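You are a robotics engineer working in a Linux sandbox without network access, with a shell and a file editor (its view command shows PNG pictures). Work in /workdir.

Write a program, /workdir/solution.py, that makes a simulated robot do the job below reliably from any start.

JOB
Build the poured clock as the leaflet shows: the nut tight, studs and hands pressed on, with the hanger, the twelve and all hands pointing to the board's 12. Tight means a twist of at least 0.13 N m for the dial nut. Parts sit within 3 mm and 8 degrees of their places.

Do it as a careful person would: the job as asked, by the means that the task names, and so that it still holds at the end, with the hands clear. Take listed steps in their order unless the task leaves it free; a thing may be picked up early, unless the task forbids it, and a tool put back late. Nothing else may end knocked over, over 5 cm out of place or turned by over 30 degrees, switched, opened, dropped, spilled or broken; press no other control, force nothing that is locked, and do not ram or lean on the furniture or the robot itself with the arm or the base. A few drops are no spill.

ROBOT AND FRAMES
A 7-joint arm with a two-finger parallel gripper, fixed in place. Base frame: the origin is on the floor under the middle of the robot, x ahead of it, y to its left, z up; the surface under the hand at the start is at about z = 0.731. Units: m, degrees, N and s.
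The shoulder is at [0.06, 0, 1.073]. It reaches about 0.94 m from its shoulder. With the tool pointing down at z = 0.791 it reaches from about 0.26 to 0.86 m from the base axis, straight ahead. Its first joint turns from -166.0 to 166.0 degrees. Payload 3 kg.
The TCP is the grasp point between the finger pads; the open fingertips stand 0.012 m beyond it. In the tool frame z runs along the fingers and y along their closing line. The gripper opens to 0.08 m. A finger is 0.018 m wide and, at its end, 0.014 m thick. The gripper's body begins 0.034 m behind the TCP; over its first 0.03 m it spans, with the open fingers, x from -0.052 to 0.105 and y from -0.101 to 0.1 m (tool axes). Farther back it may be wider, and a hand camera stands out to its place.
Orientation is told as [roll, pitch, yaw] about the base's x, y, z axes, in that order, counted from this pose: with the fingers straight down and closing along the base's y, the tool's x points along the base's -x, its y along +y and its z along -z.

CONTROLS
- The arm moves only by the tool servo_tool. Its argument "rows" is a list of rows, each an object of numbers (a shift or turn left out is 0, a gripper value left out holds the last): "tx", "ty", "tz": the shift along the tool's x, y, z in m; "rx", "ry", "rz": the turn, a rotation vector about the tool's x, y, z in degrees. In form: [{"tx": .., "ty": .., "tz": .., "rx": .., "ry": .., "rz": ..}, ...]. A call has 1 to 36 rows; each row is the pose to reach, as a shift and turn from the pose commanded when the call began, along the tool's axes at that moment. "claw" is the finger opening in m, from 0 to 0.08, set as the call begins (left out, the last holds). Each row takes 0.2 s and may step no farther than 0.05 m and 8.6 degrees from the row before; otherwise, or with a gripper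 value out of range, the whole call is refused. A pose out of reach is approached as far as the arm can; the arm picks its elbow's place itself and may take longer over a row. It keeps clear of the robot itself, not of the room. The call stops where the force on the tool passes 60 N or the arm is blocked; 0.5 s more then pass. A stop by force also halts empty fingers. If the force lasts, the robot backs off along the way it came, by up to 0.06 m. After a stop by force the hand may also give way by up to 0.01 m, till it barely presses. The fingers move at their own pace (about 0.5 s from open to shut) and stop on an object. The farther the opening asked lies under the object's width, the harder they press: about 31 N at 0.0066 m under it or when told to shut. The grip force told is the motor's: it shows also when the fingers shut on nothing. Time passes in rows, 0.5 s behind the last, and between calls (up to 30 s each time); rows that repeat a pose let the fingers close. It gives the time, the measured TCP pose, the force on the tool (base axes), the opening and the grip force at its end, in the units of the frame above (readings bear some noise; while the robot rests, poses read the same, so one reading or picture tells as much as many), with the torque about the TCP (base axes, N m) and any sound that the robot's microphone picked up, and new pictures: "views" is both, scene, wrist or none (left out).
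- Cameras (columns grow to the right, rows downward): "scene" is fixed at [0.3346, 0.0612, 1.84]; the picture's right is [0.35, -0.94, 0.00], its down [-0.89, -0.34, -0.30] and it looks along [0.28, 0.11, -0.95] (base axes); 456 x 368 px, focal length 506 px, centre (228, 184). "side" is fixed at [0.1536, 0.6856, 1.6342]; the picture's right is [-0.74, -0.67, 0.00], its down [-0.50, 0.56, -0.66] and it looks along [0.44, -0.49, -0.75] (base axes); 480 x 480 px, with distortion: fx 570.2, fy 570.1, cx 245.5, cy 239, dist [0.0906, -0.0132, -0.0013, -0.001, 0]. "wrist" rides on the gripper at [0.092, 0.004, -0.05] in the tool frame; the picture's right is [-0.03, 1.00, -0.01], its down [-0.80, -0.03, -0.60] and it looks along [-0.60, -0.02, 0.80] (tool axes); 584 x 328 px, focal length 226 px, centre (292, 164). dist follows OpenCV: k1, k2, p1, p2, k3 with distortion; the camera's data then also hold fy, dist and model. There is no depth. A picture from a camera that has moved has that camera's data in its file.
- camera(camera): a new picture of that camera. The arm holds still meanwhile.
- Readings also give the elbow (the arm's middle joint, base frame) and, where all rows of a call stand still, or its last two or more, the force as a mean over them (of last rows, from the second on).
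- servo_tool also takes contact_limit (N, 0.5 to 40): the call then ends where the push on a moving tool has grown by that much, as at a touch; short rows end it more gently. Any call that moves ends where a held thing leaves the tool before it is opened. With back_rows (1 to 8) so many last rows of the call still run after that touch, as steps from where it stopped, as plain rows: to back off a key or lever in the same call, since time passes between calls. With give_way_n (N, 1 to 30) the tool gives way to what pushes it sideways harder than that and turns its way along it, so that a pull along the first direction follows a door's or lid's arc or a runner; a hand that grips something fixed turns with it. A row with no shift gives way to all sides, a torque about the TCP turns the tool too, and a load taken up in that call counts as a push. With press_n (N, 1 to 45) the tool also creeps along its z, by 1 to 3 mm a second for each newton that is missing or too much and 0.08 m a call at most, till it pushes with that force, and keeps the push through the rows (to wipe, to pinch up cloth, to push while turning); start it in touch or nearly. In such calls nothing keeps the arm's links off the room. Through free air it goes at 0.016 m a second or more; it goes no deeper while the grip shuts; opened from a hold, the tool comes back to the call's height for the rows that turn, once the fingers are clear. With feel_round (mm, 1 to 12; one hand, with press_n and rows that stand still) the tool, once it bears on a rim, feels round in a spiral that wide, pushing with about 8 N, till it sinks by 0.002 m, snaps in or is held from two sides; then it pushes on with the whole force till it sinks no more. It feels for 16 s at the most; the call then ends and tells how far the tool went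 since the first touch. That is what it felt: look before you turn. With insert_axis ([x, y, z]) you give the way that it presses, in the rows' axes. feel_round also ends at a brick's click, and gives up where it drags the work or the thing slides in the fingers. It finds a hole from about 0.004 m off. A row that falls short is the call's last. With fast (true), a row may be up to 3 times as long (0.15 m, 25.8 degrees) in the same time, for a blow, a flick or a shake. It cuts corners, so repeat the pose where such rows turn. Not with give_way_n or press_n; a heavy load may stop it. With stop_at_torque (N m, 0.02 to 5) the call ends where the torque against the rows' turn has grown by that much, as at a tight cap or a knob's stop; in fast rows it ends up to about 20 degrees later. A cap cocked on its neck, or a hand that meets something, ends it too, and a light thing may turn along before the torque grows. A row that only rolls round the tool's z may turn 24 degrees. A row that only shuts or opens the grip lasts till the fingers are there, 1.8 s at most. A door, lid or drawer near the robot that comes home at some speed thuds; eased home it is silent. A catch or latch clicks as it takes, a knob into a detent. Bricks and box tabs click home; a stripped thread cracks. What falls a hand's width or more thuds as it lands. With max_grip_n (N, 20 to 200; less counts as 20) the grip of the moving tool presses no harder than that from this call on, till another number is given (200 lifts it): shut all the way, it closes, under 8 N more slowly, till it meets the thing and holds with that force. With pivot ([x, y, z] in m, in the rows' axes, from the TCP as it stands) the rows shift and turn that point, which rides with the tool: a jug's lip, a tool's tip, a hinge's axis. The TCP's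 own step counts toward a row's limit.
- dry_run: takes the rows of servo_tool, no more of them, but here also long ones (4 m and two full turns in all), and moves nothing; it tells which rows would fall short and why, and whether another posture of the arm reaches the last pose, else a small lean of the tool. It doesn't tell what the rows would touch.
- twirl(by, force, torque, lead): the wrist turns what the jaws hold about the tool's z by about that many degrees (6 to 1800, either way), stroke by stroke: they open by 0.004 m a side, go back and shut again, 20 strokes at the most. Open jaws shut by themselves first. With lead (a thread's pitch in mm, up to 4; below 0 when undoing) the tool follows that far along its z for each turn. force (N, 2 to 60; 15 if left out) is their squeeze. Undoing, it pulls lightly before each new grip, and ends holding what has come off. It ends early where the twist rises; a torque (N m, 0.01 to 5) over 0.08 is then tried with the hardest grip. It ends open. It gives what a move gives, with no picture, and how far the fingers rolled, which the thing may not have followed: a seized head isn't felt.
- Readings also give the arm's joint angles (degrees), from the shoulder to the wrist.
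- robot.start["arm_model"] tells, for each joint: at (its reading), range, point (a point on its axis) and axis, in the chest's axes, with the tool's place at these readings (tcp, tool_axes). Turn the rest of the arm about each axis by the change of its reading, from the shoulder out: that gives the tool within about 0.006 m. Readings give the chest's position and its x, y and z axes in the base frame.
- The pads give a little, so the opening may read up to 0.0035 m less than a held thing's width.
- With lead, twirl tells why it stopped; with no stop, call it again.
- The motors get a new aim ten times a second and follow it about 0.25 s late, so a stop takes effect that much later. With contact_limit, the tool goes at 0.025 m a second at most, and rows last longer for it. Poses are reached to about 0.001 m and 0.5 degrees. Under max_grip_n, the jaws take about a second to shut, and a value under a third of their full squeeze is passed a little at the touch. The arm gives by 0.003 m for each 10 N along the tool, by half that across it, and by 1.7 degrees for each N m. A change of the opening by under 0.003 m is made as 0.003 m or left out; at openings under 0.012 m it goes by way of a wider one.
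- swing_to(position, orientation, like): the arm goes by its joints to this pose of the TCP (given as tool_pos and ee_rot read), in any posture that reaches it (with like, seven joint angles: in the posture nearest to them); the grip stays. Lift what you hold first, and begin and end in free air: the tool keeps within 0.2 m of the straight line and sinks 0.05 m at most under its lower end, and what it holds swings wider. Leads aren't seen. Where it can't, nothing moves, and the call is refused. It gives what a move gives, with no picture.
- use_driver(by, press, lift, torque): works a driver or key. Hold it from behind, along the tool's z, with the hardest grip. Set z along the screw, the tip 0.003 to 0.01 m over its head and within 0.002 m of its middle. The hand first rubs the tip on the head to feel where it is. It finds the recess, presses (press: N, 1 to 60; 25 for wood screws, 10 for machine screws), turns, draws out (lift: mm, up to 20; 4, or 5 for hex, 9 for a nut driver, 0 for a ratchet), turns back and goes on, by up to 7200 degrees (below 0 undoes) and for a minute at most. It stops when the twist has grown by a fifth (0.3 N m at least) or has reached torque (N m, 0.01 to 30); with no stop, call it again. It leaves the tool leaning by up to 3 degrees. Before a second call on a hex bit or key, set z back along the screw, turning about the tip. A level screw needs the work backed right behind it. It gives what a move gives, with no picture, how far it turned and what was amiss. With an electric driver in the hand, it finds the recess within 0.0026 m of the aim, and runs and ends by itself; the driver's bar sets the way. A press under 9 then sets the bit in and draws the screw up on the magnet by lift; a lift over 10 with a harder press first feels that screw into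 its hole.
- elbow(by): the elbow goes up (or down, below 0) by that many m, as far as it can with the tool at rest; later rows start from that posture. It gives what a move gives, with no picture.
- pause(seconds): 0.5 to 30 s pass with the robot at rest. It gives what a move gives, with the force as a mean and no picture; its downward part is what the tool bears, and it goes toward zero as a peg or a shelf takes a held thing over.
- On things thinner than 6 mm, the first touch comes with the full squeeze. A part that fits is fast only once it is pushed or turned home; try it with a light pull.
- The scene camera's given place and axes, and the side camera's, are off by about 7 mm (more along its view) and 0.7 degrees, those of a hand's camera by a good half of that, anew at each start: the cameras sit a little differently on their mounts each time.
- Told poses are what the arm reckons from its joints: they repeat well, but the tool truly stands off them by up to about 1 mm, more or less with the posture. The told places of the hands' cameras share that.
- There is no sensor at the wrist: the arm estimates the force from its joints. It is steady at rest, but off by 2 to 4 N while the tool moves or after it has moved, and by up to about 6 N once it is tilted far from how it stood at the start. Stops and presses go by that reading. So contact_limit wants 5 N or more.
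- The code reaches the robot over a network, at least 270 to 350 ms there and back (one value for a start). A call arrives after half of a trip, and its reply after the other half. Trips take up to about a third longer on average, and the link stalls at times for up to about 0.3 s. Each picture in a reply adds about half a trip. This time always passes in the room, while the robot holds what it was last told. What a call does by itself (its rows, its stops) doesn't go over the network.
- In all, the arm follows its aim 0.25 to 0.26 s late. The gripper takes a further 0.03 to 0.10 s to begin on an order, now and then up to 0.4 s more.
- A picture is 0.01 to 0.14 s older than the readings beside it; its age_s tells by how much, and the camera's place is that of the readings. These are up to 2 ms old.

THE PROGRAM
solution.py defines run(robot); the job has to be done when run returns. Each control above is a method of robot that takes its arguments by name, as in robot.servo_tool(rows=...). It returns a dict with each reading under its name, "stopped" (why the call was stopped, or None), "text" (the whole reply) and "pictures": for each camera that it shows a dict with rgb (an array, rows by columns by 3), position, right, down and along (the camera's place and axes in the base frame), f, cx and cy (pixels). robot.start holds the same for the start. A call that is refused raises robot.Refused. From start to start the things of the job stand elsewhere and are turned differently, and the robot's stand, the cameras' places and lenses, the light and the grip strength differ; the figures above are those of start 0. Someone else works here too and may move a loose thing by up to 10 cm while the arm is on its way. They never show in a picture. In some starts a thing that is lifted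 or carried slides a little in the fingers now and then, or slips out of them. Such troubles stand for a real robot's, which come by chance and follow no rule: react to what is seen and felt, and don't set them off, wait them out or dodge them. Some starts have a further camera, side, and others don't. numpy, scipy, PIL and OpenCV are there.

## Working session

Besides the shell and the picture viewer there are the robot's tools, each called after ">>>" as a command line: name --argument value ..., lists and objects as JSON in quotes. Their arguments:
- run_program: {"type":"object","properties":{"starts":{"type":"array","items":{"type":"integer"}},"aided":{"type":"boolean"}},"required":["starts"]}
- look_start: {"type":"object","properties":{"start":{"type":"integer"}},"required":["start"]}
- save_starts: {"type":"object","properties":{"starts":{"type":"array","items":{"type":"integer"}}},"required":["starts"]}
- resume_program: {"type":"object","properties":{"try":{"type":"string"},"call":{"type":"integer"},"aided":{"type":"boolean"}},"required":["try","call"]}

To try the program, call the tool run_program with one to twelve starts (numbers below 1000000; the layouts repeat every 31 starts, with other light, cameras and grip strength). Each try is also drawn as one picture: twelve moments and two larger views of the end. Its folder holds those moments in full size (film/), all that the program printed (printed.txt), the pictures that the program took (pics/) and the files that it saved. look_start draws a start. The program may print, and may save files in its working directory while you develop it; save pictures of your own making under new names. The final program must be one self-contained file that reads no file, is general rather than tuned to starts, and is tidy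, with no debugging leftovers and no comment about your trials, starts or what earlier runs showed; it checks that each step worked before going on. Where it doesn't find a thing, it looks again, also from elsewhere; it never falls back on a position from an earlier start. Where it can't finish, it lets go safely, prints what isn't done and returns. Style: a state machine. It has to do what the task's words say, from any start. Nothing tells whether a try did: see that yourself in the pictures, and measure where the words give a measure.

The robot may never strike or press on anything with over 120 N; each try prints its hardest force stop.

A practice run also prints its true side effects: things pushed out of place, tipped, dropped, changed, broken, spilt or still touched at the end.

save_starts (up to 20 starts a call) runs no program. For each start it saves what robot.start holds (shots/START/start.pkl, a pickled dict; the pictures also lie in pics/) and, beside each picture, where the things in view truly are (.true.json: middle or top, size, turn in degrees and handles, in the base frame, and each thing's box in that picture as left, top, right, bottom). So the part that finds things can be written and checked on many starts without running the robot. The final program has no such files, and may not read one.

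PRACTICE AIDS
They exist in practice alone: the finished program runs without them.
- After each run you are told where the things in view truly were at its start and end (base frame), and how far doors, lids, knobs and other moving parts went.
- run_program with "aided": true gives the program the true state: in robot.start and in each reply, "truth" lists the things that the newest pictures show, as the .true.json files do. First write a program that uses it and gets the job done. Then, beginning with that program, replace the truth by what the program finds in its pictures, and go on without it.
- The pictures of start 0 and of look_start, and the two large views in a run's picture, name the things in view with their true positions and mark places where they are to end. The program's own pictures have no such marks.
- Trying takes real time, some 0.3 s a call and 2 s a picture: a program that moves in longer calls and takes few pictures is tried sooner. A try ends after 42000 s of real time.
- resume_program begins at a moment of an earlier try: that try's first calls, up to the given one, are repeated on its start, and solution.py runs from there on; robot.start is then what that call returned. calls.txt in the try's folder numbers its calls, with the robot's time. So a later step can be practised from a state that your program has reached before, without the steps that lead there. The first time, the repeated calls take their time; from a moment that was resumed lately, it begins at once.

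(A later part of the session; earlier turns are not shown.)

```bash
cd /workdir && cat src/10_geometry.py src/20_kit.py
```

```text
"""Builds the poured clock on its work board, in the order of the leaflet.

A state machine (see STATES at the end) finds the board, calibrates the hand camera and
then takes each part through find, grip, carry, fit and check. Lengths are in mm and
angles in degrees. The kit's measures are those of its drawing; the size of the kit on
the table is measured and applied as one factor.
"""
from collections import Counter
from contextlib import suppress
from dataclasses import dataclass
from itertools import product

import cv2
import numpy as np
from scipy.spatial.transform import Rotation

UP = np.array([0.0, 0.0, 1.0])
FINGERS_DOWN = np.diag([-1.0, 1.0, -1.0])


class Trouble(Exception):
    """A step cannot be completed."""


# ---------------------------------------------------------------- geometry

def turn(vector):
    return Rotation.from_rotvec(vector, degrees=True).as_matrix()


def turn_z(angle):
    c, s = np.cos(np.radians(angle)), np.sin(np.radians(angle))
    return np.array([[c, -s, 0.0], [s, c, 0.0], [0.0, 0.0, 1.0]])


def turn_vector(matrix):
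    return Rotation.from_matrix(matrix).as_rotvec(degrees=True)


def wrap(angle):
    return (angle + 180.0) % 360.0 - 180.0


def bearing(vector):
    return float(np.degrees(np.arctan2(vector[1], vector[0])))


def length(vector):
    return float(np.linalg.norm(vector))


class Pose:
    """A rigid placement: axes R and origin p."""

    def __init__(self, p=(0, 0, 0), R=None):
        self.p = np.array(p, float)
        self.R = np.eye(3) if R is None else R

    def __matmul__(self, other):
        return Pose(self(other.p), self.R @ other.R)

    def __call__(self, points):
        return np.asarray(points, float) @ self.R.T + self.p

    def inverse(self):
        return Pose(-self.R.T @ self.p, self.R.T)

    def shifted(self, shift):
        return Pose(self.p + shift, self.R)

    def raised(self, height):
        return self.shifted(UP * height)

    def nudged(self, change):
        """Shifted by change[:3] and turned by change[3:6], along its own axes."""
        return self @ Pose(change[:3], turn(change[3:6]))

    @property
    def yaw(self):
        return bearing(self.R[:, 0])

    @property
    def tilt(self):
        return float(np.degrees(np.arccos(np.clip(self.R[2, 2], -1, 1))))


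def tool_axes(heading, lean=0.0):
    """Fingers down, the camera looking along heading; lean swings the fingers that way."""
    return turn_z(heading) @ turn([0, -lean, 0]) @ FINGERS_DOWN


class Board:
    """The work board: origin under the shaft, x towards its 12, drawing measures times size."""

    def __init__(self, pose, size):
        self.pose, self.size = pose, size

    def at(self, x, y, z):
        return self.pose(np.array([x, y, z]) * self.size)

    def place(self, x, y, z, yaw=0.0):
        return Pose(self.at(x, y, z), self.pose.R @ turn_z(yaw))

    def local(self, points):
        return self.pose.inverse()(points) / self.size

    def tool(self, x, y, z, heading=0.0, lean=0.0):
        return Pose(self.at(x, y, z), tool_axes(self.pose.yaw + heading, lean))


# Outlines are arrays of samples: a point and the edge's direction there.

def line(a, b, count):
    a, b = np.array(a, float), np.array(b, float)
    along = (np.arange(count)[:, None] + 0.7) / (count + 0.4)
    return np.c_[a + (b - a) * along, np.tile((b - a) / length(b - a), (count, 1))]


def chain(corners, z, spacing):
    return np.vstack([line([*a, z], [*b, z], max(2, round(length(np.subtract(a, b)) / spacing)))
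                      for a, b in zip(corners, corners[1:])])


def rectangle(x0, x1, y0, y1, z, spacing):
    return chain([(x0, y0), (x1, y0), (x1, y1), (x0, y1), (x0, y0)], z, spacing)


def arc(centre, radius, count, middle=0.0, span=360.0):
    angle = np.radians(middle + span * ((np.arange(count) + 0.5) / count - 0.5))
    c, s, zero = np.cos(angle), np.sin(angle), np.zeros(count)
    return np.c_[np.array(centre) + radius * np.c_[c, s, zero], -s, c, zero]


def flanks(centre, radius, z0, z1, eye, count):
    """The two sides of an upright cylinder as seen from eye."""
    to_eye = eye[:2] - centre
    spread = np.degrees(np.arccos(min(1.0, radius / max(length(to_eye), 1e-6))))
    feet = [centre + radius * turn_z(bearing(to_eye) + side * spread)[:2, 0] for side in (1, -1)]
    return np.vstack([line([*foot, z0], [*foot, z1], count) for foot in feet])


def placed(outline, pose, size=1.0):
    return np.c_[pose(outline[:, :3] * size), outline[:, 3:] @ pose.R.T]


def seen_from(view, shape, pose, size):
    """The edges of shape, standing at pose, that the view's camera sees."""
    return placed(shape(pose.inverse()(view.camera.p) / size), pose, size)


# ---------------------------------------------------------------- the kit's drawing

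TABLE_Z, MOVEMENT_TOP, POST_TOP, SHAFT_TIP = -16.0, 66.4, 70.4, 104.0
POSTS = [np.array([x, y]) for x in (52.0, -52.0) for y in (52.0, -52.0)]
STAND, STAND_RADIUS, STAND_TOP = np.array([31.0, -270.0]), 36.0, 55.8
FACE_RADIUS, FACE_THICKNESS, STUD_CIRCLE, TWELVE_LABEL = 90.0, 6.0, 71.0, 46.0
FACE_TOP = POST_TOP + FACE_THICKNESS
THREAD_TOP, THREAD_PITCH = 83.6, 1.0
ASKEW = 3.5  # a part that points further off is put right; the job allows 8
SHAFT_SECTIONS = [(4.0, MOVEMENT_TOP, THREAD_TOP), (2.8, THREAD_TOP, 91.7), (1.8, 91.7, 99), (1.1, 99, SHAFT_TIP)]


def nest_shape(eye):
    edges = [chain([(35, 35), (-35, 35), (-35, -35), (35, -35)], 58.8, 7),
             chain([(25.1, 0), (14, 5.2), (14, -5.2), (25.1, 0)], MOVEMENT_TOP, 2.5)]
    for post in POSTS:
        edges += [arc([*post, POST_TOP], 5.9, 16), flanks(post, 5.9, 30, 70, eye, 5)]
    return np.vstack(edges)


def board_shape(eye):
    return np.vstack([rectangle(-190, 150, -430, 430, 0, 16), rectangle(-146, -124, -340, -160, 12, 7),
                      rectangle(-28, 28, -28, 28, MOVEMENT_TOP, 6),
                      *[arc([*post, POST_TOP], 6, 6) for post in POSTS]])


def shaft_shape(foot):
    """The shaft's sides above the height foot."""
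    bare = [(radius, max(low, foot), high) for radius, low, high in SHAFT_SECTIONS if high > foot + 1]
    return lambda eye: np.vstack([flanks(np.zeros(2), radius, low, high, eye, int(high - low) + 1)
                                  for radius, low, high in bare])


def ring_shape(radius, bore, height):
    def shape(eye):
        near = bearing(eye)
        edges = [arc([0, 0, height], radius, 22, near + 180, 180), arc([0, 0, 0], radius, 22, near, 180),
                 arc([0, 0, height], bore, 10, near, 180)]
        if height > 4:
            edges += [flanks(np.zeros(2), radius, 0, height, eye, 3),
                      arc([0, 0, height], bore, 10, near + 180, 180)]
        return np.vstack(edges)
    return shape


def stud_shape(eye):
    near = bearing(eye)
    return np.vstack([arc([0, 0, 10.8], 4.8, 8, near + 180, 110), arc([0, 0, 0], 6, 12, near, 180),
                      arc([0, 0, 9.6], 6, 2, near + 105, 30), arc([0, 0, 9.6], 6, 2, near - 105, 30),
                      flanks(np.zeros(2), 6, 0, 9.6, eye, 5)])


def hanger_shape(eye):
    edges = [rectangle(-12, 31, -12, 12, 1.5, 2.5), arc([0, 0, 1.5], 4.5, 16)]
    tab = chain([(31, 12), (50, 12), (50, -12), (31, -12)], -14, 3)
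    through = tab[:, :3] + (eye - tab[:, :3]) * (15.5 / max(eye[2] + 14, 16))
    hidden = (through[:, 0] < 32) & (np.abs(through[:, 1]) < 13)
    tab[hidden, :3] = np.nan
    return np.vstack(edges + [tab])


def hand_shape(hub, hub_top, half_width, tip, bore):
    def shape(eye):
        blade = 2.7
        tail = blade * np.clip(0.5 + (eye[0] + 18) / 20, 0, 1)
        edges = [arc([0, 0, hub_top], hub, 26, bearing(eye) + 180, 220),
                 chain([(hub + 4, half_width), (tip - 10, half_width), (tip, 0),
                        (tip - 10, -half_width), (hub + 4, -half_width)], blade, 2.5),
                 line([-18, half_width, tail], [-18, -half_width, tail], 5)]
        edges += [line([-hub - 2, y, blade], [-18, y, blade], 4) for y in (half_width, -half_width)]
        if bore:
            edges.append(arc([0, 0, hub_top], bore, 14))
        return np.vstack(edges)
    return shape


def face_shape(eye):
    near, top = bearing(eye), FACE_THICKNESS
    outside = length(eye[:2]) > FACE_RADIUS
    label = arc([0, 0, 0], 1, 30) * [15.1, 18.2, 0, 15.1 / 17, 18.2 / 17, 0] + [TWELVE_LABEL, 0, top, 0, 0, 0]
    span = 2 * np.degrees(np.arccos(FACE_RADIUS / length(eye[:2]))) if outside else 0.0
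    rim = arc([0, 0, top], FACE_RADIUS - 0.2, 60, near)
    rim[np.abs(np.linspace(-177, 177, 60)) < span / 2, 2] = 0
    rings = [arc(turn_z(hour * 30) @ [STUD_CIRCLE, 0, top], 6.1, 12) for hour in (0, 3, 6, 9)]
    return np.vstack([rim, label, *rings])


def finger_shape(opening):
    """The edges of both pads that face the hand camera, in the tool's frame."""
    edges = []
    for side in (1, -1):
        inner, seam, outer = (side * (opening / 2 + y) for y in (1.5, 9.4, 14.35))
        edges += [line([8.7, inner, 10], [8.7, seam, 10], 8), line([8.7, seam, 10], [8.7, seam, -5.5], 12),
                  line([8.7, outer, 10], [8.7, outer, -5.5], 8), line([-8.4, inner, -5.5], [-8.4, seam, -5.5], 8)]
    return np.vstack(edges)


@dataclass(eq=False)
class Kind:
    """A kind of part. Its frame has the origin under its hole, x the way it points."""
    shape: object
    colour: str
    patches: list       # points of its top that show its colour
    discs: list         # (x, radius) of discs that cover it
    rests: list         # (x, y) of the board's rests for it
    rest_z: float
    height: float
    width: float        # between the jaws
    grips: list         # (x, z) at which the fingertips can take it, the surest first
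    pointed: bool = False


def round_patches(radius, z):
    return list(arc([0, 0, z], radius, 10)[:, :3])


def hand_kind(hub, hub_top, half_width, tip, bore, colour, rests):
    return Kind(hand_shape(hub, hub_top, half_width, tip, bore), colour,
                [(x, 0, 2.7) for x in (-15, -12, *np.linspace(14, tip - 8, 8))],
                [(0, hub), *[(x, half_width + 1) for x in np.arange(-14, tip, 7)]],
                rests, 14.1, hub_top, 2 * hub, [(0, 0.8)], True)


PEGS = [(-20, 160), (-20, 220), (-95, 160)]
HAND_RESTS = [(-112, 280), (18, 280), (-52, 350)]
HANGER = Kind(hanger_shape, "steel", [(x, y, 1.5) for x in (-8, 8, 17, 26) for y in (-8, 8)],
              [(0, 15), (19, 15), (38, 15)], [(72, 160)], 26.3, 1.5, 24,
              [(10, -2), (3, -2), (20, -2), (-4, -2), (14, 0.4)], True)
RUBBER = Kind(ring_shape(12, 4.5, 2.4), "black", round_patches(8.5, 2.4), [(0, 12)],
              PEGS, 16, 2.4, 24, [(0, -2), (0, 0.4)])
FACE = Kind(face_shape, "teal", round_patches(80, 6) + round_patches(22, 6), [(0, FACE_RADIUS)],
            [tuple(STAND)], STAND_TOP, FACE_THICKNESS, FACE_THICKNESS, [], True)
BRASS = Kind(ring_shape(10, 4.5, 1.6), "brass", round_patches(7.5, 1.6), [(0, 10)],
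             PEGS[1:] + PEGS[:1], 16, 1.6, 20, [(0, -2), (0, 0.4)])
NUT = Kind(ring_shape(9, 4.5, 6.4), "brass", round_patches(7, 6.4), [(0, 9)], PEGS[::-1], 12, 6.4, 18, [(0, 0.5)])
STUD = Kind(stud_shape, "brass", round_patches(3, 10.8), [(0, 6)],
            [(-135, -179.5 - 47 * i) for i in range(4)], 12, 10.8, 12, [(0, 2.5)])
HOUR = hand_kind(7.7, 6.2, 5, 46, 4.1, "white", HAND_RESTS)
MINUTE = hand_kind(6.8, 6.2, 4, 74, 3.3, "white", HAND_RESTS[1:] + HAND_RESTS[:1])
SECOND = hand_kind(5.5, 8.2, 2, 77.5, 0, "red", HAND_RESTS[::-1])


@dataclass(eq=False)
class Step:
    """A step of the leaflet."""
    name: str
    kind: Kind
    seat_z: float       # the part's underside when it is home
    fixing: str         # the state that follows once the part has been lowered
    hour: int = 0       # for a stud, its place on the face

    @property
    def rests(self):
        first = self.hour // 3 % 4
        return self.kind.rests[first:] + self.kind.rests[:first]


LEAFLET = [Step("hanger", HANGER, MOVEMENT_TOP, "let go"),
           Step("rubber washer", RUBBER, 68.0, "let go"),
           Step("face", FACE, POST_TOP, "let go"),
           Step("brass washer", BRASS, FACE_TOP, "let go"),
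           Step("dial nut", NUT, 77.6, "run nut down"),
           *[Step(f"stud at {hour}", STUD, FACE_TOP, "press stud", hour) for hour in (12, 3, 6, 9)],
           Step("hour hand", HOUR, 86.0, "press hand"),
           Step("minute hand", MINUTE, 92.8, "press hand"),
           Step("second hand", SECOND, 100.0, "press hand")]
```

```bash
cd /workdir && cat src/30_vision.py src/40_arm.py
```

```text
# ---------------------------------------------------------------- seeing

class View:
    """A picture with its camera. For the hand camera, tool is where the tool stood."""

    def __init__(self, picture):
        axes = np.c_[picture["right"], picture["down"], picture["along"]]
        self.told = Pose(np.array(picture["position"]) * 1000, Rotation.from_matrix(axes).as_matrix())
        self.camera = self.told
        self.focal = np.array([picture["f"], picture.get("fy", picture["f"])])
        self.centre = np.array([picture["cx"], picture["cy"]]) - 0.5
        self.distortion = picture.get("dist")
        self.rgb = cv2.GaussianBlur(np.asarray(picture["rgb"], np.float32), (0, 0), 0.7)
        self.vivid = 2 * self.rgb - self.rgb.mean(2, keepdims=True)
        self.open = np.zeros(self.rgb.shape[:2], np.float32)
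        self.open[3:-3, 3:-3] = 1
        self.grey = np.ones(3, np.float32)
        self.tool, self.opening = None, None

    def project(self, points):
        local = (points - self.camera.p) @ self.camera.R
        flat = local[..., :2] / np.maximum(local[..., 2:], 1e-3)
        if self.distortion is not None:
            k1, k2, p1, p2, k3 = self.distortion
            x, y = np.clip(flat[..., 0], -1, 1), np.clip(flat[..., 1], -1, 1)
            r2 = x * x + y * y
            gain = 1 + r2 * (k1 + r2 * (k2 + r2 * k3))
            flat = flat * gain[..., None] + np.stack([2 * p1 * x * y + p2 * (r2 + 2 * x * x),
                                                      2 * p2 * x * y + p1 * (r2 + 2 * y * y)], -1)
        return np.clip(np.nan_to_num(flat * self.focal + self.centre, nan=-3000), -3000, 3000)

    def hide(self, corners):
        """Leaves out of all measuring what a convex body with these corners covers."""
        hull = cv2.convexHull(np.round(self.project(corners)).astype(np.int32))
        cv2.fillConvexPoly(self.open, hull, 0)


def sample(image, pixels, method=cv2.INTER_LINEAR):
    grid = np.atleast_3d(pixels).reshape(len(pixels), -1, 2).astype(np.float32)
    values = cv2.remap(image, grid, None, method, borderMode=cv2.BORDER_REPLICATE)
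    return values.reshape(pixels.shape[:-1] + image.shape[2:])


def ramp(value, low, high):
    return np.clip((value - low) / (high - low), 0, 1)


def colour_map(view, colour):
    """How well each pixel has the named colour (0 to 1), judged against the board's grey."""
    level = np.log((view.rgb + 4) / view.grey)
    red, blue = level[..., 0] - level[..., 1], level[..., 2] - level[..., 1]
    if colour == "red":
        return ramp(red, 0.45, 0.75)
    if colour == "teal":
        return ramp(-red, 0.1, 0.35)
    if colour == "brass":
        return ramp(-blue - 0.6 * np.maximum(red, 0), 0.15, 0.4)
    brightness = view.rgb.mean(2)
    small = cv2.resize(brightness, None, fx=0.25, fy=0.25, interpolation=cv2.INTER_AREA)
    around = cv2.resize(cv2.medianBlur(small.astype(np.uint8), 27), brightness.shape[::-1])
    contrast = np.log((brightness + 4) / (around.astype(np.float32) + 4))
    plain = ramp(-np.hypot(red, blue), -0.4, -0.2)
    if colour == "black":
        return plain * ramp(-contrast, 0.15, 0.45)
    if colour == "white":
        return plain * ramp(contrast, 0.0, 0.25)
    return plain


def edge_grain(view, pixels):
    """Edge directions over a grid of pixels, as doubled angles of length up to 1."""
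    image = cv2.GaussianBlur(sample(view.vivid, pixels), (0, 0), 0.8)
    slope = cv2.Sobel(image, -1, 0, 1, scale=0.125) + 1j * cv2.Sobel(image, -1, 1, 0, scale=0.125)
    floor = (1.0 + 0.018 * image.mean(2)) ** 2 * 3
    return ((slope ** 2).sum(2) / ((np.abs(slope) ** 2).sum(2) + floor)).astype(np.complex64)


def search(views, shape, frame, size, reach, step, yaws, colour=None, patches=()):
    """Slides and turns shape over the plane of frame; gives (score, pose) of the best places."""
    half = np.ceil(np.broadcast_to(reach, 2) / step).astype(int)
    rows, columns = 2 * half + 1
    scores = np.zeros((len(yaws), rows, columns), np.float32)
    counts = np.zeros((rows, columns), np.float32)
    patches = np.reshape(patches, (-1, 3)) * size
    margin = int(np.nanmax(np.linalg.norm(shape(UP * 500)[:, :2], axis=1)) * size / step) + 3
    axes = [np.arange(-n - margin, n + margin + 1) * step for n in half]
    plane = np.stack(np.meshgrid(*axes, [0.0], indexing="ij"), -1)[:, :, 0]

    def window(layer, point):
        i, j = np.round(point[:2] / step).astype(int) + margin
        return layer[i:i + rows, j:j + columns]

    for view in views:
        eye, grains = frame.inverse()(view.camera.p) / size, {}
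        pixels = view.project(frame(plane + UP * (patches[0, 2] if colour else 0)))
        visible = sample(view.open, pixels)
        counts += window(visible, np.zeros(2))
        tint = (sample(colour_map(view, colour), pixels) - 0.6) * visible if colour else None
        for score, yaw in zip(scores, yaws):
            outline = placed(shape(turn_z(-yaw) @ eye), Pose(R=turn_z(yaw)), size)
            outline = outline[np.isfinite(outline[:, 0]) & (np.abs(outline[:, 5]) < 0.5)]
            for point in outline:
                z = round(point[2], 1)
                if z not in grains:
                    pixels = view.project(frame(plane + UP * z))
                    grain = edge_grain(view, pixels) * sample(view.open, pixels)
                    grains[z] = grain.real.copy(), grain.imag.copy()
                normal = -complex(point[3], point[4]) ** 2 / len(outline)
                score += normal.real * window(grains[z][0], point) + normal.imag * window(grains[z][1], point)
            for point in patches @ turn_z(yaw).T:
                score += window(tint, point) * (0.5 / len(patches))
    best, which = scores.max(0) / np.maximum(counts, 1), scores.argmax(0)
    found = []
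    for _ in range(4):
        i, j = np.unravel_index(best.argmax(), best.shape)
        spot = Pose([(i - half[0]) * step, (j - half[1]) * step, 0], turn_z(yaws[which[i, j]]))
        found.append((float(best[i, j]), frame @ spot))
        best[max(i - 5, 0):i + 6, max(j - 5, 0):j + 6] = -1
    return found


def best_match(matches):
    return max(matches, key=lambda match: match[0])


def nearest_edges(view, outline, reach):
    """For each sample, the picture's edge across it: its pixel, its normal and a weight."""
    pixels = view.project(outline[:, :3])
    along = view.project(outline[:, :3] + 0.05 * outline[:, 3:]) - pixels
    along /= np.linalg.norm(along, axis=1, keepdims=True) + 1e-9
    normal = along[:, ::-1] * [-1, 1]
    steps = np.arange(-reach - 1, reach + 1.01, 0.5)
    across = pixels[:, None] + normal[:, None] * steps[None, :, None]
    profile = sum(sample(view.vivid, across + k * along[:, None], cv2.INTER_CUBIC) for k in (-1, 0, 1)) / 3
    slope = np.linalg.norm(profile[:, 2:] - profile[:, :-2], axis=2)
    before, here, after, steps = slope[:, :-2], slope[:, 1:-1], slope[:, 2:], steps[2:-2]
    merit = here * ((here >= before) & (here >= after)) * np.exp(-0.5 * (steps / reach) ** 2)
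    pick = np.arange(len(pixels)), merit.argmax(1)
    bend = np.minimum(before[pick] - 2 * here[pick] + after[pick], -1e-6)
    offset = steps[pick[1]] + np.clip(0.25 * (before[pick] - after[pick]) / bend, -0.25, 0.25)
    visible = sample(view.open, pixels) > 0.99
    weight = visible * (merit[pick] > 4) * np.minimum(here[pick] / 15, 1)
    return pixels + normal * offset[:, None], normal, weight, visible


def fit(model, spread, reaches):
    """Finds the values for which the outlines model(values), as (view, outline) pairs, lie on
    the pictures' edges. spread says how far each value may be from 0. Also gives the share of
    the visible samples that found their edge."""
    spread = np.array(spread, float)
    free = np.flatnonzero(spread)
    values, prior = np.zeros(len(spread)), (1.0 / spread[free]) ** 2

    def gaps(trial, edges):
        return np.concatenate([((view.project(outline[:, :3]) - found[0]) * found[1]).sum(1)
                               for (view, outline), found in zip(model(trial), edges)])

    for reach in reaches:
        edges = [nearest_edges(view, outline, reach) for view, outline in model(values)]
        gap = gaps(values, edges)
        slopes = np.array([gaps(values + 0.01 * np.eye(len(values))[i], edges) - gap for i in free]).T * 100
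        weight = np.concatenate([found[2] for found in edges]) * (np.abs(slopes).max(1) < 50)
        change = np.zeros(len(free))
        for softness in (3, 2, 1.5, 1, 1, 1, 1):
            trust = weight / (1 + ((gap + slopes @ change) / (softness * max(0.35, reach / 5))) ** 2)
            change = -np.linalg.solve(slopes.T @ (slopes * trust[:, None]) + np.diag(prior),
                                      slopes.T @ (trust * gap) + prior * values[free])
        values[free] += change
    on_edge = (np.abs(gaps(values, edges)) < 0.9) & (weight > 0.4)
    return values, on_edge.sum() / max(sum(found[3].sum() for found in edges), 0.3 * len(on_edge))


def refine(views, shape, pose, size, spread, reaches=(4, 3, 2, 1.5)):
    """The pose near the given one at which shape fits the views best, and how well."""
    change, quality = fit(lambda values: [(view, seen_from(view, shape, pose.nudged(values), size))
                                          for view in views], spread, reaches)
    return pose.nudged(change), quality


def spot_board(view, table_z):
    """Seeks the board anywhere within the arm's reach; gives the match's score and the board."""
    frame = Pose([450, 100, table_z - TABLE_Z])
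    rough = search([view], board_shape, frame, 0.96, (550, 850), 12, np.arange(-180, 180, 3.0))
    matches = [(*search([view], board_shape, pose, size, 36, 4, np.arange(-4, 4.1, 0.8))[0], size)
               for _, near in rough[:2] for pose in (near, near.nudged([-40, 0, 0, 0, 0, 180]))
               for size in np.arange(0.88, 1.05, 0.016)]
    score, pose, size = best_match(matches)
    return score, Board(pose, size)


# ---------------------------------------------------------------- the arm

FINGERTIP, FINGER_THICKNESS = 12.0, 14.0
SHOULDER_OVER_TABLE = 342.0  # roughly; the calibration measures the true height
WRIST_GIVE = 0.0017  # degrees for each N mm
ROW_KEYS = ("tx", "ty", "tz", "rx", "ry", "rz")


class Arm:
    """Moves the tool and keeps the latest readings. aim is the pose last commanded."""

    def __init__(self, robot):
        self.robot = robot
        self.sounds = ""
        self.false_alarms = 0
        self.read(robot.start)
        self.aim = self.pose
        joints = np.array(robot.start["arm_model"]["point"]) * 1000
        self.shoulder = joints[0] + np.array(robot.start["chest position"]) * 1000
        self.span = length(joints[3] - joints[0]) + length(joints[5] - joints[3])
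        self.bracket = self.pose.inverse() @ View(robot.start["pictures"]["wrist"]).told
        self.mount_error = Pose()
        self.grey = np.full(3, 128, np.float32)

    def read(self, reply):
        self.reply = reply
        axes = Rotation.from_euler("xyz", reply["ee_rot"], degrees=True).as_matrix() @ FINGERS_DOWN
        self.pose = Pose(np.array(reply["tool_pos"]) * 1000, axes)
        self.force = np.array(reply["force"], float)
        self.opening = reply["opening"] * 1000
        self.stopped = reply["stopped"]
        self.sounds += str(reply.get("heard", ""))

    def look(self):
        return self.mounted(View(self.robot.camera(camera="wrist")["pictures"]["wrist"]), self.opening)

    def mounted(self, view, opening):
        """Gives a hand camera's view its true camera place, and masks the fingers."""
        view.camera, view.tool = view.told @ self.mount_error, view.told @ self.bracket.inverse()
        view.opening, view.grey = opening, self.grey
        view.open[3:-3, 3:-3] = 1
        for side in (1, -1):
            for section in ([(-1, 11.5), (16, 11.5), (-1, -6.5), (16, -6.5)],
                            [(7, -5), (19, -5), (0, -32), (32, -32)]):
                view.hide(view.tool([(x, side * (opening / 2 + y), z) for x in (-9.5, 9.5) for y, z in section]))
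        return view

    def overreach(self, pose):
        """By how much the wrist would lie beyond the stretched arm; below 0 it is in reach."""
        hub = pose.inverse()(self.shoulder) - [0, 0, -207]
        return np.hypot(length(hub[:2]) - 88, hub[2]) - self.span

    def within_reach(self, pose):
        """The pose, drawn towards the robot if the arm is too short for it."""
        inward = (self.shoulder - pose.p) * [1, 1, 0]
        for share in np.arange(0, 0.5, 0.005):
            if self.overreach(pose.shifted(inward * share)) < -12:
                return pose.shifted(inward * share)
        return pose

    def posture(self, pose):
        """The lean of the fingers as a turn vector, and the heading that the wrist can take."""
        axis = np.cross(-UP, pose.R[:, 2])
        lean = axis * np.degrees(np.arctan2(length(axis), -pose.R[2, 2])) / max(length(axis), 1e-9)
        heading = bearing(-(turn(-lean) @ pose.R)[:, 0])
        middle = bearing(pose.p - self.shoulder) + 45
        return lean, middle + wrap(heading - middle)

    def twist(self, pose):
        """How far the wrist is turned from the middle of its range."""
        return abs(self.posture(pose)[1] - bearing(pose.p - self.shoulder) - 45)

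    def between(self, start, goal, pace):
        (lean0, heading0), (lean1, heading1) = self.posture(start), self.posture(goal)
        angle = np.hypot(length(lean1 - lean0), heading1 - heading0)
        count = int(max(length(goal.p - start.p) / pace, angle / 7.0)) + 1
        return [Pose(start.p + (goal.p - start.p) * t,
                     turn(lean0 + (lean1 - lean0) * t) @ tool_axes(heading0 + (heading1 - heading0) * t))
                for t in np.arange(1, count + 1) / count]

    def rows(self, poses):
        steps = [self.aim.inverse() @ pose for pose in poses]
        return [dict(zip(ROW_KEYS, map(float, [*step.p / 1000, *turn_vector(step.R)]))) for step in steps]

    def follow(self, poses, **options):
        """Runs through the poses, one row each; False if the arm was stopped on the way."""
        while poses:
            batch, poses = poses[:21], poses[21:]
            self.read(self.robot.servo_tool(rows=self.rows(batch), **options))
            self.aim = self.pose if self.stopped or "press_n" in options else batch[-1]
            if self.false_alarms and "left the tool" in str(self.stopped):
                self.false_alarms -= 1
                rest = batch[int(np.argmin([length(pose.p - self.pose.p) for pose in batch])):]
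                poses = self.between(self.pose, rest[0], 20) + rest[1:] + poses
            elif self.stopped:
                return False
        return True

    def move(self, *goals, pace=45.0, **options):
        poses = []
        for goal in goals:
            poses += self.between(poses[-1] if poses else self.aim, goal, pace)
        return self.follow(poses, **options)

    def go(self, *goals, **options):
        """A move that nothing should stop."""
        if not self.move(*goals, **options):
            raise Trouble(f"a move was {self.stopped}")

    def settle(self, goal, tolerance=0.45):
        """Comes down on a goal in free air, in short steps that take out the arm's lag."""
        lag = np.zeros(3)
        for height in (4.0, 2.0, 0.0):
            self.go(goal.raised(height).shifted(-lag), pace=10)
            miss = (self.pose.p - goal.p) * [1, 1, 0]
            if length(miss) > tolerance:
                lag += 0.6 * miss

    def sink(self, z, touch=8.0):
        """Straight down to the height z; False if something was touched before."""
        return self.move(self.aim.raised(z - self.aim.p[2]), pace=3, contact_limit=touch)

    def push_home(self, most, stride, through=None):
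        """Pushes down a stride harder at a time, giving way sideways, until a snap is heard.
        The wrist is turned against its give, so that the push passes through the given point."""
        unloaded, start, axes = self.force, self.pose.p[2], self.aim.R
        lever = np.zeros(3) if through is None else through - self.pose.p
        for _ in range(int(most)):
            load = self.force - unloaded
            trace("p", self.pose.p[2] - start, load)
            if "snap" in self.sounds or load[2] > most or self.pose.p[2] < start - 6:
                break
            deeper = self.aim.p + [*np.clip(load[:2] / 8, -0.6, 0.6), -stride]
            self.follow([Pose(deeper, turn(np.cross(UP, lever) * load[2] * WRIST_GIVE) @ axes)] * 2)
        self.move(Pose(self.pose.p, axes), pace=8)
        return "snap" in self.sounds

    def jaws(self, opening):
        self.false_alarms = 0
        self.follow([self.aim], claw=float(np.clip(opening, 0, 80)) / 1000)

    def open_wide(self):
        for opening in (30, 55, 80):
            self.jaws(max(opening, self.opening))

    def holds(self, width):
        return -3.5 < self.opening - width < 1.5

    def pinch(self, width):
        """Closes on a soft thing only until the motor feels it, so that it keeps its shape.
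        So light a grip is now and then reported as lost while it still holds."""
        for squeeze in np.arange(0.6, 2.3, 0.3):
            self.jaws(width + 4.5)
            self.jaws(width - squeeze)
            if self.stopped or self.reply["grip_force"] > 0.7:
                self.false_alarms = 8
                return
        raise Trouble("the jaws do not feel it")
```

```bash
cd /workdir && cat src/45_room.py src/50_calibrate.py src/60_bench.py src/70_face.py src/75_nut.py src/80_job.py
```

```text
# ---------------------------------------------------------------- room for the hand

def block(x0, x1, y0, y1, top):
    """An upright solid: middle, half sides, rounding and top, in the board's frame."""
    return (x0 + x1) / 2, (y0 + y1) / 2, (x1 - x0) / 2, (y1 - y0) / 2, 0, top


def pillar(centre, radius, top):
    return centre[0], centre[1], 0, 0, radius, top


FIXTURES = [block(-900, 900, -1200, 1200, TABLE_Z), block(-190, 150, -430, 430, 0),
            block(-35, 35, -35, 35, 59), block(-28, 28, -28, 28, MOVEMENT_TOP),
            *[pillar(post, 6, POST_TOP) for post in POSTS], pillar(STAND, STAND_RADIUS, STAND_TOP),
            block(-146, -124, -340, -160, 12), block(60, 98, 153, 167, HANGER.rest_z),
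            *[pillar(kind.rests[0], 6.5, kind.rest_z) for kind in (RUBBER, BRASS, NUT)],
            *[block(x + side - 4, x + side + 4, y - 13, y + 13, 14) for x, y in HAND_RESTS for side in (-22, 22)]]
SHAFT = pillar((0, 0), 4, SHAFT_TIP)
LEAFLET_FOOT, LEAFLET_SLOPE, LEAFLET_HALF_WIDTH = 160.0, 60.0, 225.0


def gaps_to(solids, points):
    """The distance from each point to the nearest solid, below 0 inside."""
    solids = np.array(solids, float)
    out = np.abs(points[:, None, :2] - solids[:, :2]) - solids[:, 2:4]
    side = np.linalg.norm(np.maximum(out, 0), axis=2) + np.minimum(out.max(2), 0) - solids[:, 4]
    above = points[:, 2:] - solids[:, 5]
    return (np.hypot(np.maximum(side, 0), np.maximum(above, 0)) + np.minimum(np.maximum(side, above), 0)).min(1)


def gaps_to_leaflet(points):
    slope = np.radians(LEAFLET_SLOPE)
    ahead = (LEAFLET_FOOT - points[:, 0]) * np.sin(slope) + (points[:, 2] - TABLE_Z) * np.cos(slope)
    return np.maximum(ahead, np.abs(points[:, 1]) - LEAFLET_HALF_WIDTH)


def box_points(xs, ys, zs, spacing):
    grid = np.stack(np.meshgrid(*[np.linspace(low, high, int(abs(high - low) / spacing) + 2)
                                  for low, high in (xs, ys, zs)]), -1).reshape(-1, 3)
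    return grid[np.isin(grid[:, 0], xs) | np.isin(grid[:, 1], ys) | np.isin(grid[:, 2], zs)]


HAND_BODY = np.vstack([box_points((-32, 32), (-102, 102), (-100, -34), 14),
                       box_points((-52, 105), (-22, 22), (-80, -34), 16),
                       box_points((-45, 45), (-45, 45), (-260, -100), 40)])


def finger_points(opening):
    finger = box_points((-9, 9), (0, 14), (-34, FINGERTIP), 6)
    finger[:, 1] = opening / 2 + finger[:, 1] * np.interp(finger[:, 2], (-34, -5), (2.2, 1))
    return np.vstack([finger, finger * [1, -1, 1]])

# ---------------------------------------------------------------- calibration

def fingers_view(arm, views):
    """The views merged in the tool's frame: the fingers stay sharp and the room blurs away."""
    first, axes = views[0], arm.bracket.R.T
    return View({"rgb": np.mean([view.rgb for view in views], 0), "position": arm.bracket.p / 1000,
                 "right": axes[0], "down": axes[1], "along": axes[2],
                 "f": first.focal[0], "cx": first.centre[0] + 0.5, "cy": first.centre[1] + 0.5})


def mount_from_fingers(arm, fingers, opening):
    """How far the hand camera sits from its told place, by where it sees the pads."""
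    pads = finger_shape(opening)
    plane = Pose([8.7, 0, 0], turn([0, 90, 0]))
    flat = placed(pads, plane.inverse())
    _, seen = best_match(search([fingers], lambda eye: flat, plane.shifted([depth, 0, 0]), 1, 22, 0.6, [0])[0]
                         for depth in np.arange(-14, 14.1, 1.0))
    return Pose((plane.p - seen.p) @ arm.bracket.R)


def adjust(arm, board, near, far, fingers):
    """Fits the camera's mounting and the board's place and size to all pictures at once."""
    pads, mount = finger_shape(near[0].opening), arm.mount_error

    def unpack(values):
        pose = board.pose.nudged(np.r_[values[6:9], 0, 0, values[9]])
        return mount.nudged(values[:6]), Board(pose, board.size + values[10] / 100)

    def model(values):
        error, trial = unpack(values)
        for view in [*near, *far, fingers]:
            view.camera = view.told @ error
        return ([(view, seen_from(view, nest_shape, trial.pose, trial.size)) for view in near]
                + [(view, seen_from(view, board_shape, trial.pose, trial.size)) for view in far]
                + [(fingers, pads)] * 2)

    values, quality = fit(model, [3, 3, 3, 1, 1, 1, 5, 5, 5, 2, 4], (5, 4, 3, 2, 1.5))
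    arm.mount_error, board = unpack(values)
    for view in near + far:
        arm.mounted(view, view.opening)
    return board, quality


def calibrate_on_board(arm, board):
    """Looks at the board from several sides; gives its exact place and size."""
    arm.go(arm.within_reach(board.tool(-70, 0, 290)), claw=0.07)
    far = [arm.look()]
    near = []
    for x, y, z, heading in ((0, -45, 160, -90), (45, 0, 160, 0), (-45, 0, 150, 0), (0, 25, 160, 90)):
        arm.go(arm.within_reach(board.tool(x, y, z, heading)))
        near.append(arm.look())
    fingers = fingers_view(arm, near + far)
    arm.mount_error = mount_from_fingers(arm, fingers, arm.opening)
    for view in near + far:
        arm.mounted(view, view.opening)
    _, pose = best_match(search(near, nest_shape, board.pose.raised(height), board.size, 50, 2, [0])[0]
                         for height in np.arange(-24, 25, 3))
    board, _ = adjust(arm, Board(pose, board.size), near, [], fingers)
    board, quality = adjust(arm, board, near, far, fingers)
    trace("calibrated", quality, board.size, arm.mount_error.p)
    if quality < 0.55:
        raise Trouble("the hand camera does not make out the board")
    bare = np.array([board.at(x, y, 0) for x in (-170, -140, -110) for y in range(-120, 121, 20)])
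    arm.grey = np.median(sample(far[0].rgb, far[0].project(bare)), 0) + 4
    return board


def fixed_cameras(pictures, board):
    """The places of the fixed cameras that see the board well, corrected by where they show it."""
    cameras = {}
    for name in sorted(set(pictures) - {"wrist"}):
        view = View(pictures[name])
        _, seen = best_match(search([view], board_shape, board.pose.raised(height), board.size, 50, 2,
                                    np.arange(-2.5, 2.6, 0.5))[0] for height in (-20, -10, 0, 10, 20))
        seen, quality = refine([view], board_shape, seen, board.size, [10, 10, 15, 0.7, 0.7, 1], (3, 3, 2, 1.5))
        trace(name, quality)
        if quality > 0.6:
            cameras[name] = board.pose @ seen.inverse() @ view.told
    return cameras


# ---------------------------------------------------------------- working at the board

TRAVEL_Z = 145.0
ALL_YAWS = np.arange(-180, 180, 3.0)


class Bench:
    """The arm at the work board. solids holds, for each step, what its part takes up."""

    def __init__(self, arm, board):
        self.arm, self.board = arm, board
        self.solids = {}
        for step in LEAFLET:
            self.note(step, board.place(*step.rests[0], step.kind.rest_z))

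    def note(self, step, part):
        centres = self.board.local(part([(x * self.board.size, 0, 0) for x, _ in step.kind.discs]))
        self.solids[step] = [pillar(centre, radius, centre[2] + step.kind.height)
                             for centre, (_, radius) in zip(centres, step.kind.discs)]

    def note_found(self, step, part):
        """A part that lies where another was thought to be has changed places with it."""
        for other in LEAFLET[LEAFLET.index(step) + 1:]:
            if gaps_to(self.solids[other], self.board.local([part.p]))[0] < 10:
                self.note(other, self.board.place(*step.rests[0], other.kind.rest_z))
        self.note(step, part)

    def room(self, tool, opening, but=None):
        """The room that the hand has to spare at this pose, below 0 if it would touch something."""
        solids = [*FIXTURES, SHAFT, *(solid for step, some in self.solids.items() if step is not but for solid in some)]
        fingers = self.board.local(tool(finger_points(opening)))
        spare = min(gaps_to(solids, fingers).min() - 0.3, gaps_to_leaflet(fingers).min())
        if spare < 0:
            return spare
        body = self.board.local(tool(HAND_BODY))
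        return min(spare, gaps_to(solids, body).min() - 3, gaps_to_leaflet(body).min() - 5)

    def allows(self, tool, opening, but=None):
        return self.arm.overreach(tool) < -8 and self.arm.twist(tool) < 160 and self.room(tool, opening, but) >= 0

    def travel(self, goal, **options):
        """Up, across and down to the goal; straight there if it is near and the way is free."""
        level = self.board.at(0, 0, TRAVEL_Z)[2]
        corners = [pose.raised(max(level - pose.p[2], 0)) for pose in (self.arm.aim, goal)]
        direct = self.arm.between(self.arm.aim, goal, 12)
        if len(direct) < 10 and all(self.room(pose, self.arm.opening) > 3 for pose in direct):
            corners = []
        self.arm.go(*map(self.arm.within_reach, corners), goal, **options)

    def look_at(self, point, heading, past, height):
        """A view with the fingers past the point and above it, as near to the heading as can be."""
        for rise in (0, 25, 50, 90, 150):
            for swing in sorted(range(-165, 181, 15), key=abs):
                axes = tool_axes(self.board.pose.yaw + heading + swing)
                tool = self.arm.within_reach(Pose(point - axes[:, 0] * past + UP * (height + rise), axes))
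                if self.allows(tool, 60):
                    self.travel(tool, claw=0.06)
                    return self.arm.look()
        raise Trouble("there is no place to look from")

    def examine(self, kind, spot):
        """Takes a close look round the spot; gives the part's pose, or None if it isn't there."""
        size, top = self.board.size, spot(UP * kind.height)
        if kind is FACE:
            view, reach, step = self.look_at(top, -30, -110, 110), 50, 2
        else:
            view, reach, step = self.look_at(top, 0, 45, 45), 35 if kind.pointed else 22, 1
        score, part = search([view], kind.shape, spot, size, reach, step, ALL_YAWS if kind.pointed else [0],
                             kind.colour, kind.patches)[0]
        part, quality = refine([view], kind.shape, part, size, [3, 3, 0.2, 0, 0, 5 * kind.pointed])
        trace("examine", score, quality, self.board.local(part.p), wrap(part.yaw - self.board.pose.yaw))
        return (part, view) if score > 0.72 and quality > 0.55 else None

    def likely_spots(self, kind, levels):
        """Looks over the whole board from above; gives the spots that are most like the part."""
        board, matches = self.board, []
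        for y in sorted(range(-450, 451, 180), key=lambda y: abs(y - kind.rests[0][1])):
            for x in (-170, 30):
                view = self.look_at(board.at(x, y, 0), 0, 10, 150 if kind is not FACE else 230)
                for z in levels:
                    matches += search([view], kind.shape, board.place(x, y, z), board.size, (130, 100), 1.5,
                                      ALL_YAWS if kind.pointed else [0], kind.colour, kind.patches)[:2]
        return [spot for score, spot in sorted(matches, key=lambda match: -match[0]) if score > 0.4]

    def grasp(self, step, part, seat):
        """The tool's poses for taking the part and for putting it on its seat, as upright as can be."""
        kind, size, ahead = step.kind, self.board.size, self.board.pose.yaw
        headings = [part.yaw, part.yaw + 180] if kind.pointed else ahead + np.arange(-165, 181, 15)
        headings = sorted(headings, key=lambda heading: abs(wrap(heading - ahead)))
        ways = [(*spot, lean, roll) for spot in kind.grips for lean in range(-32, 33, 4) for roll in range(-6, 7, 3)]
        ways.sort(key=lambda way: np.abs(np.subtract(way, (*kind.grips[0], 0, 0))) @ [0.7, 15, 1, 3])

        def tool(pose, heading):
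            axes = tool_axes(heading, lean) @ turn([roll, 0, 0])
            tip = np.array([x, 0, z]) * size + UP * 7 * abs(np.sin(np.radians(lean)))
            return Pose(pose(tip) - axes[:, 2] * FINGERTIP, axes)

        for (x, z, lean, roll), heading in product(ways, headings):
            take = tool(part, heading)
            if all(self.allows(take, opening, step) for opening in (kind.width + 12, kind.width * size - 2)):
                for turned in [heading + seat.yaw - part.yaw] if kind.pointed else headings:
                    if self.allows(tool(seat, turned).raised(7), kind.width + 8, step):
                        trace("grasp", x, z, lean, roll, round(wrap(heading - ahead)), round(wrap(turned - ahead)))
                        return take, tool(seat, turned)
        raise Trouble("it cannot be gripped where it lies")

    def straddle(self, step, head):
        """The open hand with one fingertip on a stud's head and the other just over the far side of the face."""
        inward = bearing(self.board.pose.p - head)
        slope = np.degrees(np.arcsin((head[2] - self.board.at(0, 0, FACE_TOP)[2] - 2.5) / (80 + FINGER_THICKNESS)))
        for swing in (25, -25, 35, -35):
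            across = turn_z(inward + swing) @ turn([0, slope, 0])
            tools = [Pose(head + across @ [42, 0, FINGERTIP], across @ tool_axes(side)) for side in (90, -90)]
            for tool in sorted(tools, key=self.arm.twist):
                if self.allows(tool.raised(2), 80, step):
                    return tool
        raise Trouble("there is no room to press it")


# ---------------------------------------------------------------- the face

BITE, SHUT_BITE, FACE_TILT = 21.0, 25.0, 18.0  # the face slides deeper in as the jaws shut
FACE_DRAG = 3.0  # the nut drags the face clockwise, so it is set this much ahead


def under_rim(face, radius, heading, pitch, opening, bite=BITE):
    """The tool, pitched down along the heading, with its lower finger under the face's rim."""
    inward = np.cross(turn_z(heading)[:, 1], face.R[:, 2])
    frame = Pose(face.p - inward * radius, turn_z(heading) @ turn([0, pitch, 0]))
    return frame @ Pose([bite - FINGERTIP, 0, opening / 2], tool_axes(0, 90) @ turn_z(-90))


def taking_poses(board, face, heading):
    """The open jaws' way onto the rim of the face as it lies on its stand."""
    at_rim = under_rim(face.raised(-1), FACE_RADIUS * board.size, heading, 26, 80)
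    before = at_rim.shifted(-at_rim.R[:, 2] * 30)
    return [before.raised(15), before, at_rim]


def laying_poses(board, heading):
    """The face leaning on the far posts, and the tool as it holds it, has let it down and has left it."""
    seat = board.place(0, 0, POST_TOP, FACE_DRAG)
    radius, along = FACE_RADIUS * board.size, turn_z(heading)[:, 0]
    far_posts = max(along @ (board.at(*post, POST_TOP) - seat.p) for post in POSTS) + 6 * board.size
    leaning = Pose(seat.p + UP * (1 + far_posts * np.tan(np.radians(FACE_TILT))),
                   turn(turn_z(heading)[:, 1] * FACE_TILT) @ seat.R)
    down = under_rim(seat.raised(-1), radius, heading, 27, 80)
    return leaning, [under_rim(leaning, radius, heading, FACE_TILT, FACE_THICKNESS * board.size, SHUT_BITE),
                     down, down.shifted(-along * 35)]


def face_headings(bench, step, face):
    """The pairs of headings for taking and for laying the face that leave the hand room, best first."""
    board = bench.board

    def free(poses):
        return all(bench.arm.overreach(pose) < -8 and bench.room(pose, 80, step) >= 0 for pose in poses)

    takes = [heading for heading in board.pose.yaw - 51 + np.array(sorted(range(-40, 111, 2), key=abs))
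             if free(taking_poses(board, face, heading))]
    lays = [heading for heading in board.pose.yaw - 78 + np.array(sorted(range(-10, 19, 2), key=abs))
            if free(laying_poses(board, heading)[1])]
    if not takes or not lays:
        raise Trouble("there is no room to take it by its rim")
    return [(take, lay) for take in takes[:5] if abs(take - takes[0]) < 10 for lay in lays[:5]]


def twisting_stroke(bench, face, angle):
    """Poses of the open fingertips on the face's top that turn it about its middle, by up to angle."""
    top, outward, best = face(UP * FACE_THICKNESS * bench.board.size), bearing(face.p - bench.arm.shoulder), []
    for offset, lean in ((0, 0), (0, 12), (0, -20), (8, -28), (15, -34), (22, -40)):

        def tool(heading):
            axes = tool_axes(outward + heading, lean)
            return Pose(top + turn_z(outward + heading)[:, 0] * offset
                        - axes @ [8.5 * np.sign(lean), 0, FINGERTIP], axes)

        spans = [[]]
        for heading in range(-110, 205, 5):
            if bench.allows(tool(heading).raised(2), 80):
                spans[-1].append(heading)
            else:
                spans.append([])
        span = max(spans, key=len)
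        if len(span) > 1:
            sweep = min(abs(angle), span[-1] - span[0], 100)
            middle = np.clip(20, span[0] + sweep / 2, span[-1] - sweep / 2)
            stroke = [tool(middle + np.sign(angle) * sweep * t) for t in np.linspace(-0.5, 0.5, int(sweep / 4) + 2)]
            best = max(best, stroke, key=len)
            if sweep >= min(abs(angle), 55):
                break
    if not best:
        raise Trouble("there is no room to turn it")
    return best


def twist_face(bench, face, angle):
    arm, stroke = bench.arm, twisting_stroke(bench, face, angle)
    bench.travel(stroke[0].raised(35), claw=0.08)
    arm.go(stroke[0].raised(8))
    arm.move(stroke[0].raised(-4), pace=3, contact_limit=9)
    arm.follow([pose.raised(-3.5) for pose in stroke], contact_limit=20)
    arm.go(arm.aim.raised(35))


# ---------------------------------------------------------------- the nut

STROKE, NIP = 280.0, 90.0
TIGHT = 0.25        # N m: the 0.13 asked for, and room for the noise of the arm's torque reading
NUT_SHORT = 78.4    # the nut's height just before it bears on the washer
OVER_WASHER = 79.6  # the lowest that the fingertips go beside the nut


def turn_nut(bench, angle, tip_z=OVER_WASHER, **options):
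    """Grips the nut afresh and turns it clockwise by the angle; False if the twist stopped the stroke."""
    arm, board = bench.arm, bench.board
    first = bearing(board.pose.p - arm.shoulder) + 45 + np.sign(angle) * STROKE / 2

    def tool(turned):
        tip = board.at(0, 0, max(tip_z - max(turned, 0) / 360 * THREAD_PITCH, OVER_WASHER))
        return Pose(tip + UP * FINGERTIP, tool_axes(first - turned))

    arm.jaws(NUT.width + 10)
    if length(arm.aim.p - tool(0).p) > 6:
        bench.travel(tool(0).raised(35))
        arm.settle(tool(0).raised(8))
        arm.sink(tool(0).p[2])
    arm.go(tool(0), tool(0))
    arm.jaws(0)
    if not arm.holds(NUT.width * board.size):
        raise Trouble("it is not on the thread")
    return arm.follow([tool(turned) for turned in np.linspace(0, angle, int(abs(angle) / 20.1) + 2)[1:]], **options)


# ---------------------------------------------------------------- what the states share

class Job:
    """What is known about the work so far."""

    def __init__(self, robot):
        self.robot, self.arm = robot, Arm(robot)
        self.bench = None
        self.cameras = {}           # the true places of the fixed cameras
        self.face = None            # the face's pose once it is on the shaft
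        self.to_do = list(LEAFLET)
        self.begin_step()

    def begin_step(self):
        self.visits = Counter()     # how often each state has run for this step
        self.part = None            # where its part was last seen lying
        self.view = None            # the view in which it was seen
        self.take = None            # the tool's pose when it took the part
        self.hold = None            # the part's pose in the tool's frame while it is held
        self.put = None             # the tool's pose for putting it on its seat
        self.heading = None         # the direction in which the hand takes, and then lays, the face
        self.lead = FACE_DRAG       # how far ahead the face is set before the nut is tightened
        self.fast = False           # whether it has snapped home or come tight

    @property
    def step(self):
        return self.to_do[0]

    @property
    def board(self):
        return self.bench.board

    def seat(self):
        if self.step.kind is STUD:
            hole = turn_z(-30 * self.step.hour) @ [STUD_CIRCLE, 0, FACE_THICKNESS]
            return self.face @ Pose(hole * self.board.size)
        return self.board.place(0, 0, self.step.seat_z)

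    def askew(self, pose):
        """How far a part points away from the board's 12."""
        return wrap(pose.yaw - self.board.pose.yaw)

    def gripping(self):
        return self.arm.holds(self.step.kind.width * self.board.size)

    def release(self, rise):
        self.arm.jaws(self.step.kind.width + 8)
        self.hold = None
        self.arm.go(self.arm.aim.raised(rise), pace=15)

    def empty_hand(self):
        """Puts what the jaws still hold back where it was taken, and draws the open hand away."""
        arm, kind = self.arm, self.step.kind
        if self.hold is not None and self.gripping() and not self.fast:
            self.bench.travel(self.take.raised(25), pace=20)
            arm.sink(self.take.p[2])
        self.hold = None
        if kind is FACE:
            arm.open_wide()
        else:
            arm.jaws(max(arm.opening, kind.width + 8))
        arm.move(arm.within_reach(arm.aim.shifted(-35 * arm.aim.R[:, 2])), pace=10)
        arm.move(arm.within_reach(arm.aim.raised(max(self.board.at(0, 0, TRAVEL_Z)[2] + 40 - arm.aim.p[2], 0))))

    def sight_clock(self):
        """Looks at the clock from two sides and brings the places of shaft and face up to date."""
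        board, size = self.board, self.board.size
        views = [self.bench.look_at(board.at(0, 0, FACE_TOP), heading, 15, 75) for heading in (0, 90)]
        if self.face is None:
            shape, guess, yaws = nest_shape, board.pose, [0]
        else:
            shape, guess, yaws = face_shape, board.place(0, 0, POST_TOP), ALL_YAWS
        _, seen = search(views, shape, guess, size, 14, 1, yaws)[0]
        seen, quality = refine(views, shape, seen, size, [3, 3, 0.2, 0, 0, 3])
        shaft, shaft_quality = refine(views, shaft_shape(min(self.step.seat_z + self.step.kind.height, 93)),
                                      board.pose.shifted((seen.p - board.pose.p) * [1, 1, 0]), size,
                                      [0.5, 0.5, 0, 0, 0, 0], (2, 1.5, 1.5))
        trace("sight", quality, board.local(seen.p)[:2], self.askew(seen), shaft_quality, board.local(shaft.p)[:2])
        if quality < 0.55:
            raise Trouble("the clock does not look as it should")
        if self.face is None:
            board.pose = Pose(shaft.p, seen.R)
        else:
            board.pose, self.face = shaft, seen
        return views

    def see_in_hand(self):
        """Corrects the hold if the hand camera shows that the part has slid or turned in the jaws."""
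        kind, size, view = self.step.kind, self.board.size, self.arm.look()
        expected = view.tool @ self.hold
        _, other = search([view], kind.shape, expected, size, (8, 1), 0.5,
                          np.arange(-30, 31, 2.0) if kind.pointed else [0], kind.colour, kind.patches)[0]
        for guess, needed in ((expected, 0.7), (other, 0.78)):
            seen, quality = refine([view], kind.shape, guess, size, [3, 0.5, 0, 0, 0, 5 * kind.pointed], (5, 4, 3, 2))
            slide = expected.inverse() @ seen
            trace("in hand", quality, slide.p[0], slide.yaw)
            if quality > needed:
                turned = slide.yaw if self.step.fixing == "press hand" and abs(slide.yaw) > 1 else 0
                self.hold = self.hold @ Pose([slide.p[0] * (abs(slide.p[0]) > 1.8), 0, 0], turn_z(turned))
                return

    def see_face_in_hand(self):
        """Corrects the hold by the fixed cameras; False if the arm hides the face from all of them."""
        for name, camera in self.cameras.items():
            view = View(self.robot.camera(camera=name)["pictures"][name])
            view.camera = camera
            _, seen = search([view], face_shape, self.arm.pose @ self.hold, self.board.size, 20, 1,
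                             np.arange(-16, 17, 2.0))[0]
            seen, quality = refine([view], face_shape, seen, self.board.size, [4, 4, 0, 0, 0, 3], (2, 2, 1.5))
            trace("face in hand", name, quality, ((self.arm.pose @ self.hold).inverse() @ seen).p, self.askew(seen))
            if quality > 0.55:
                self.hold = self.arm.pose.inverse() @ seen
                return True
        return False
```

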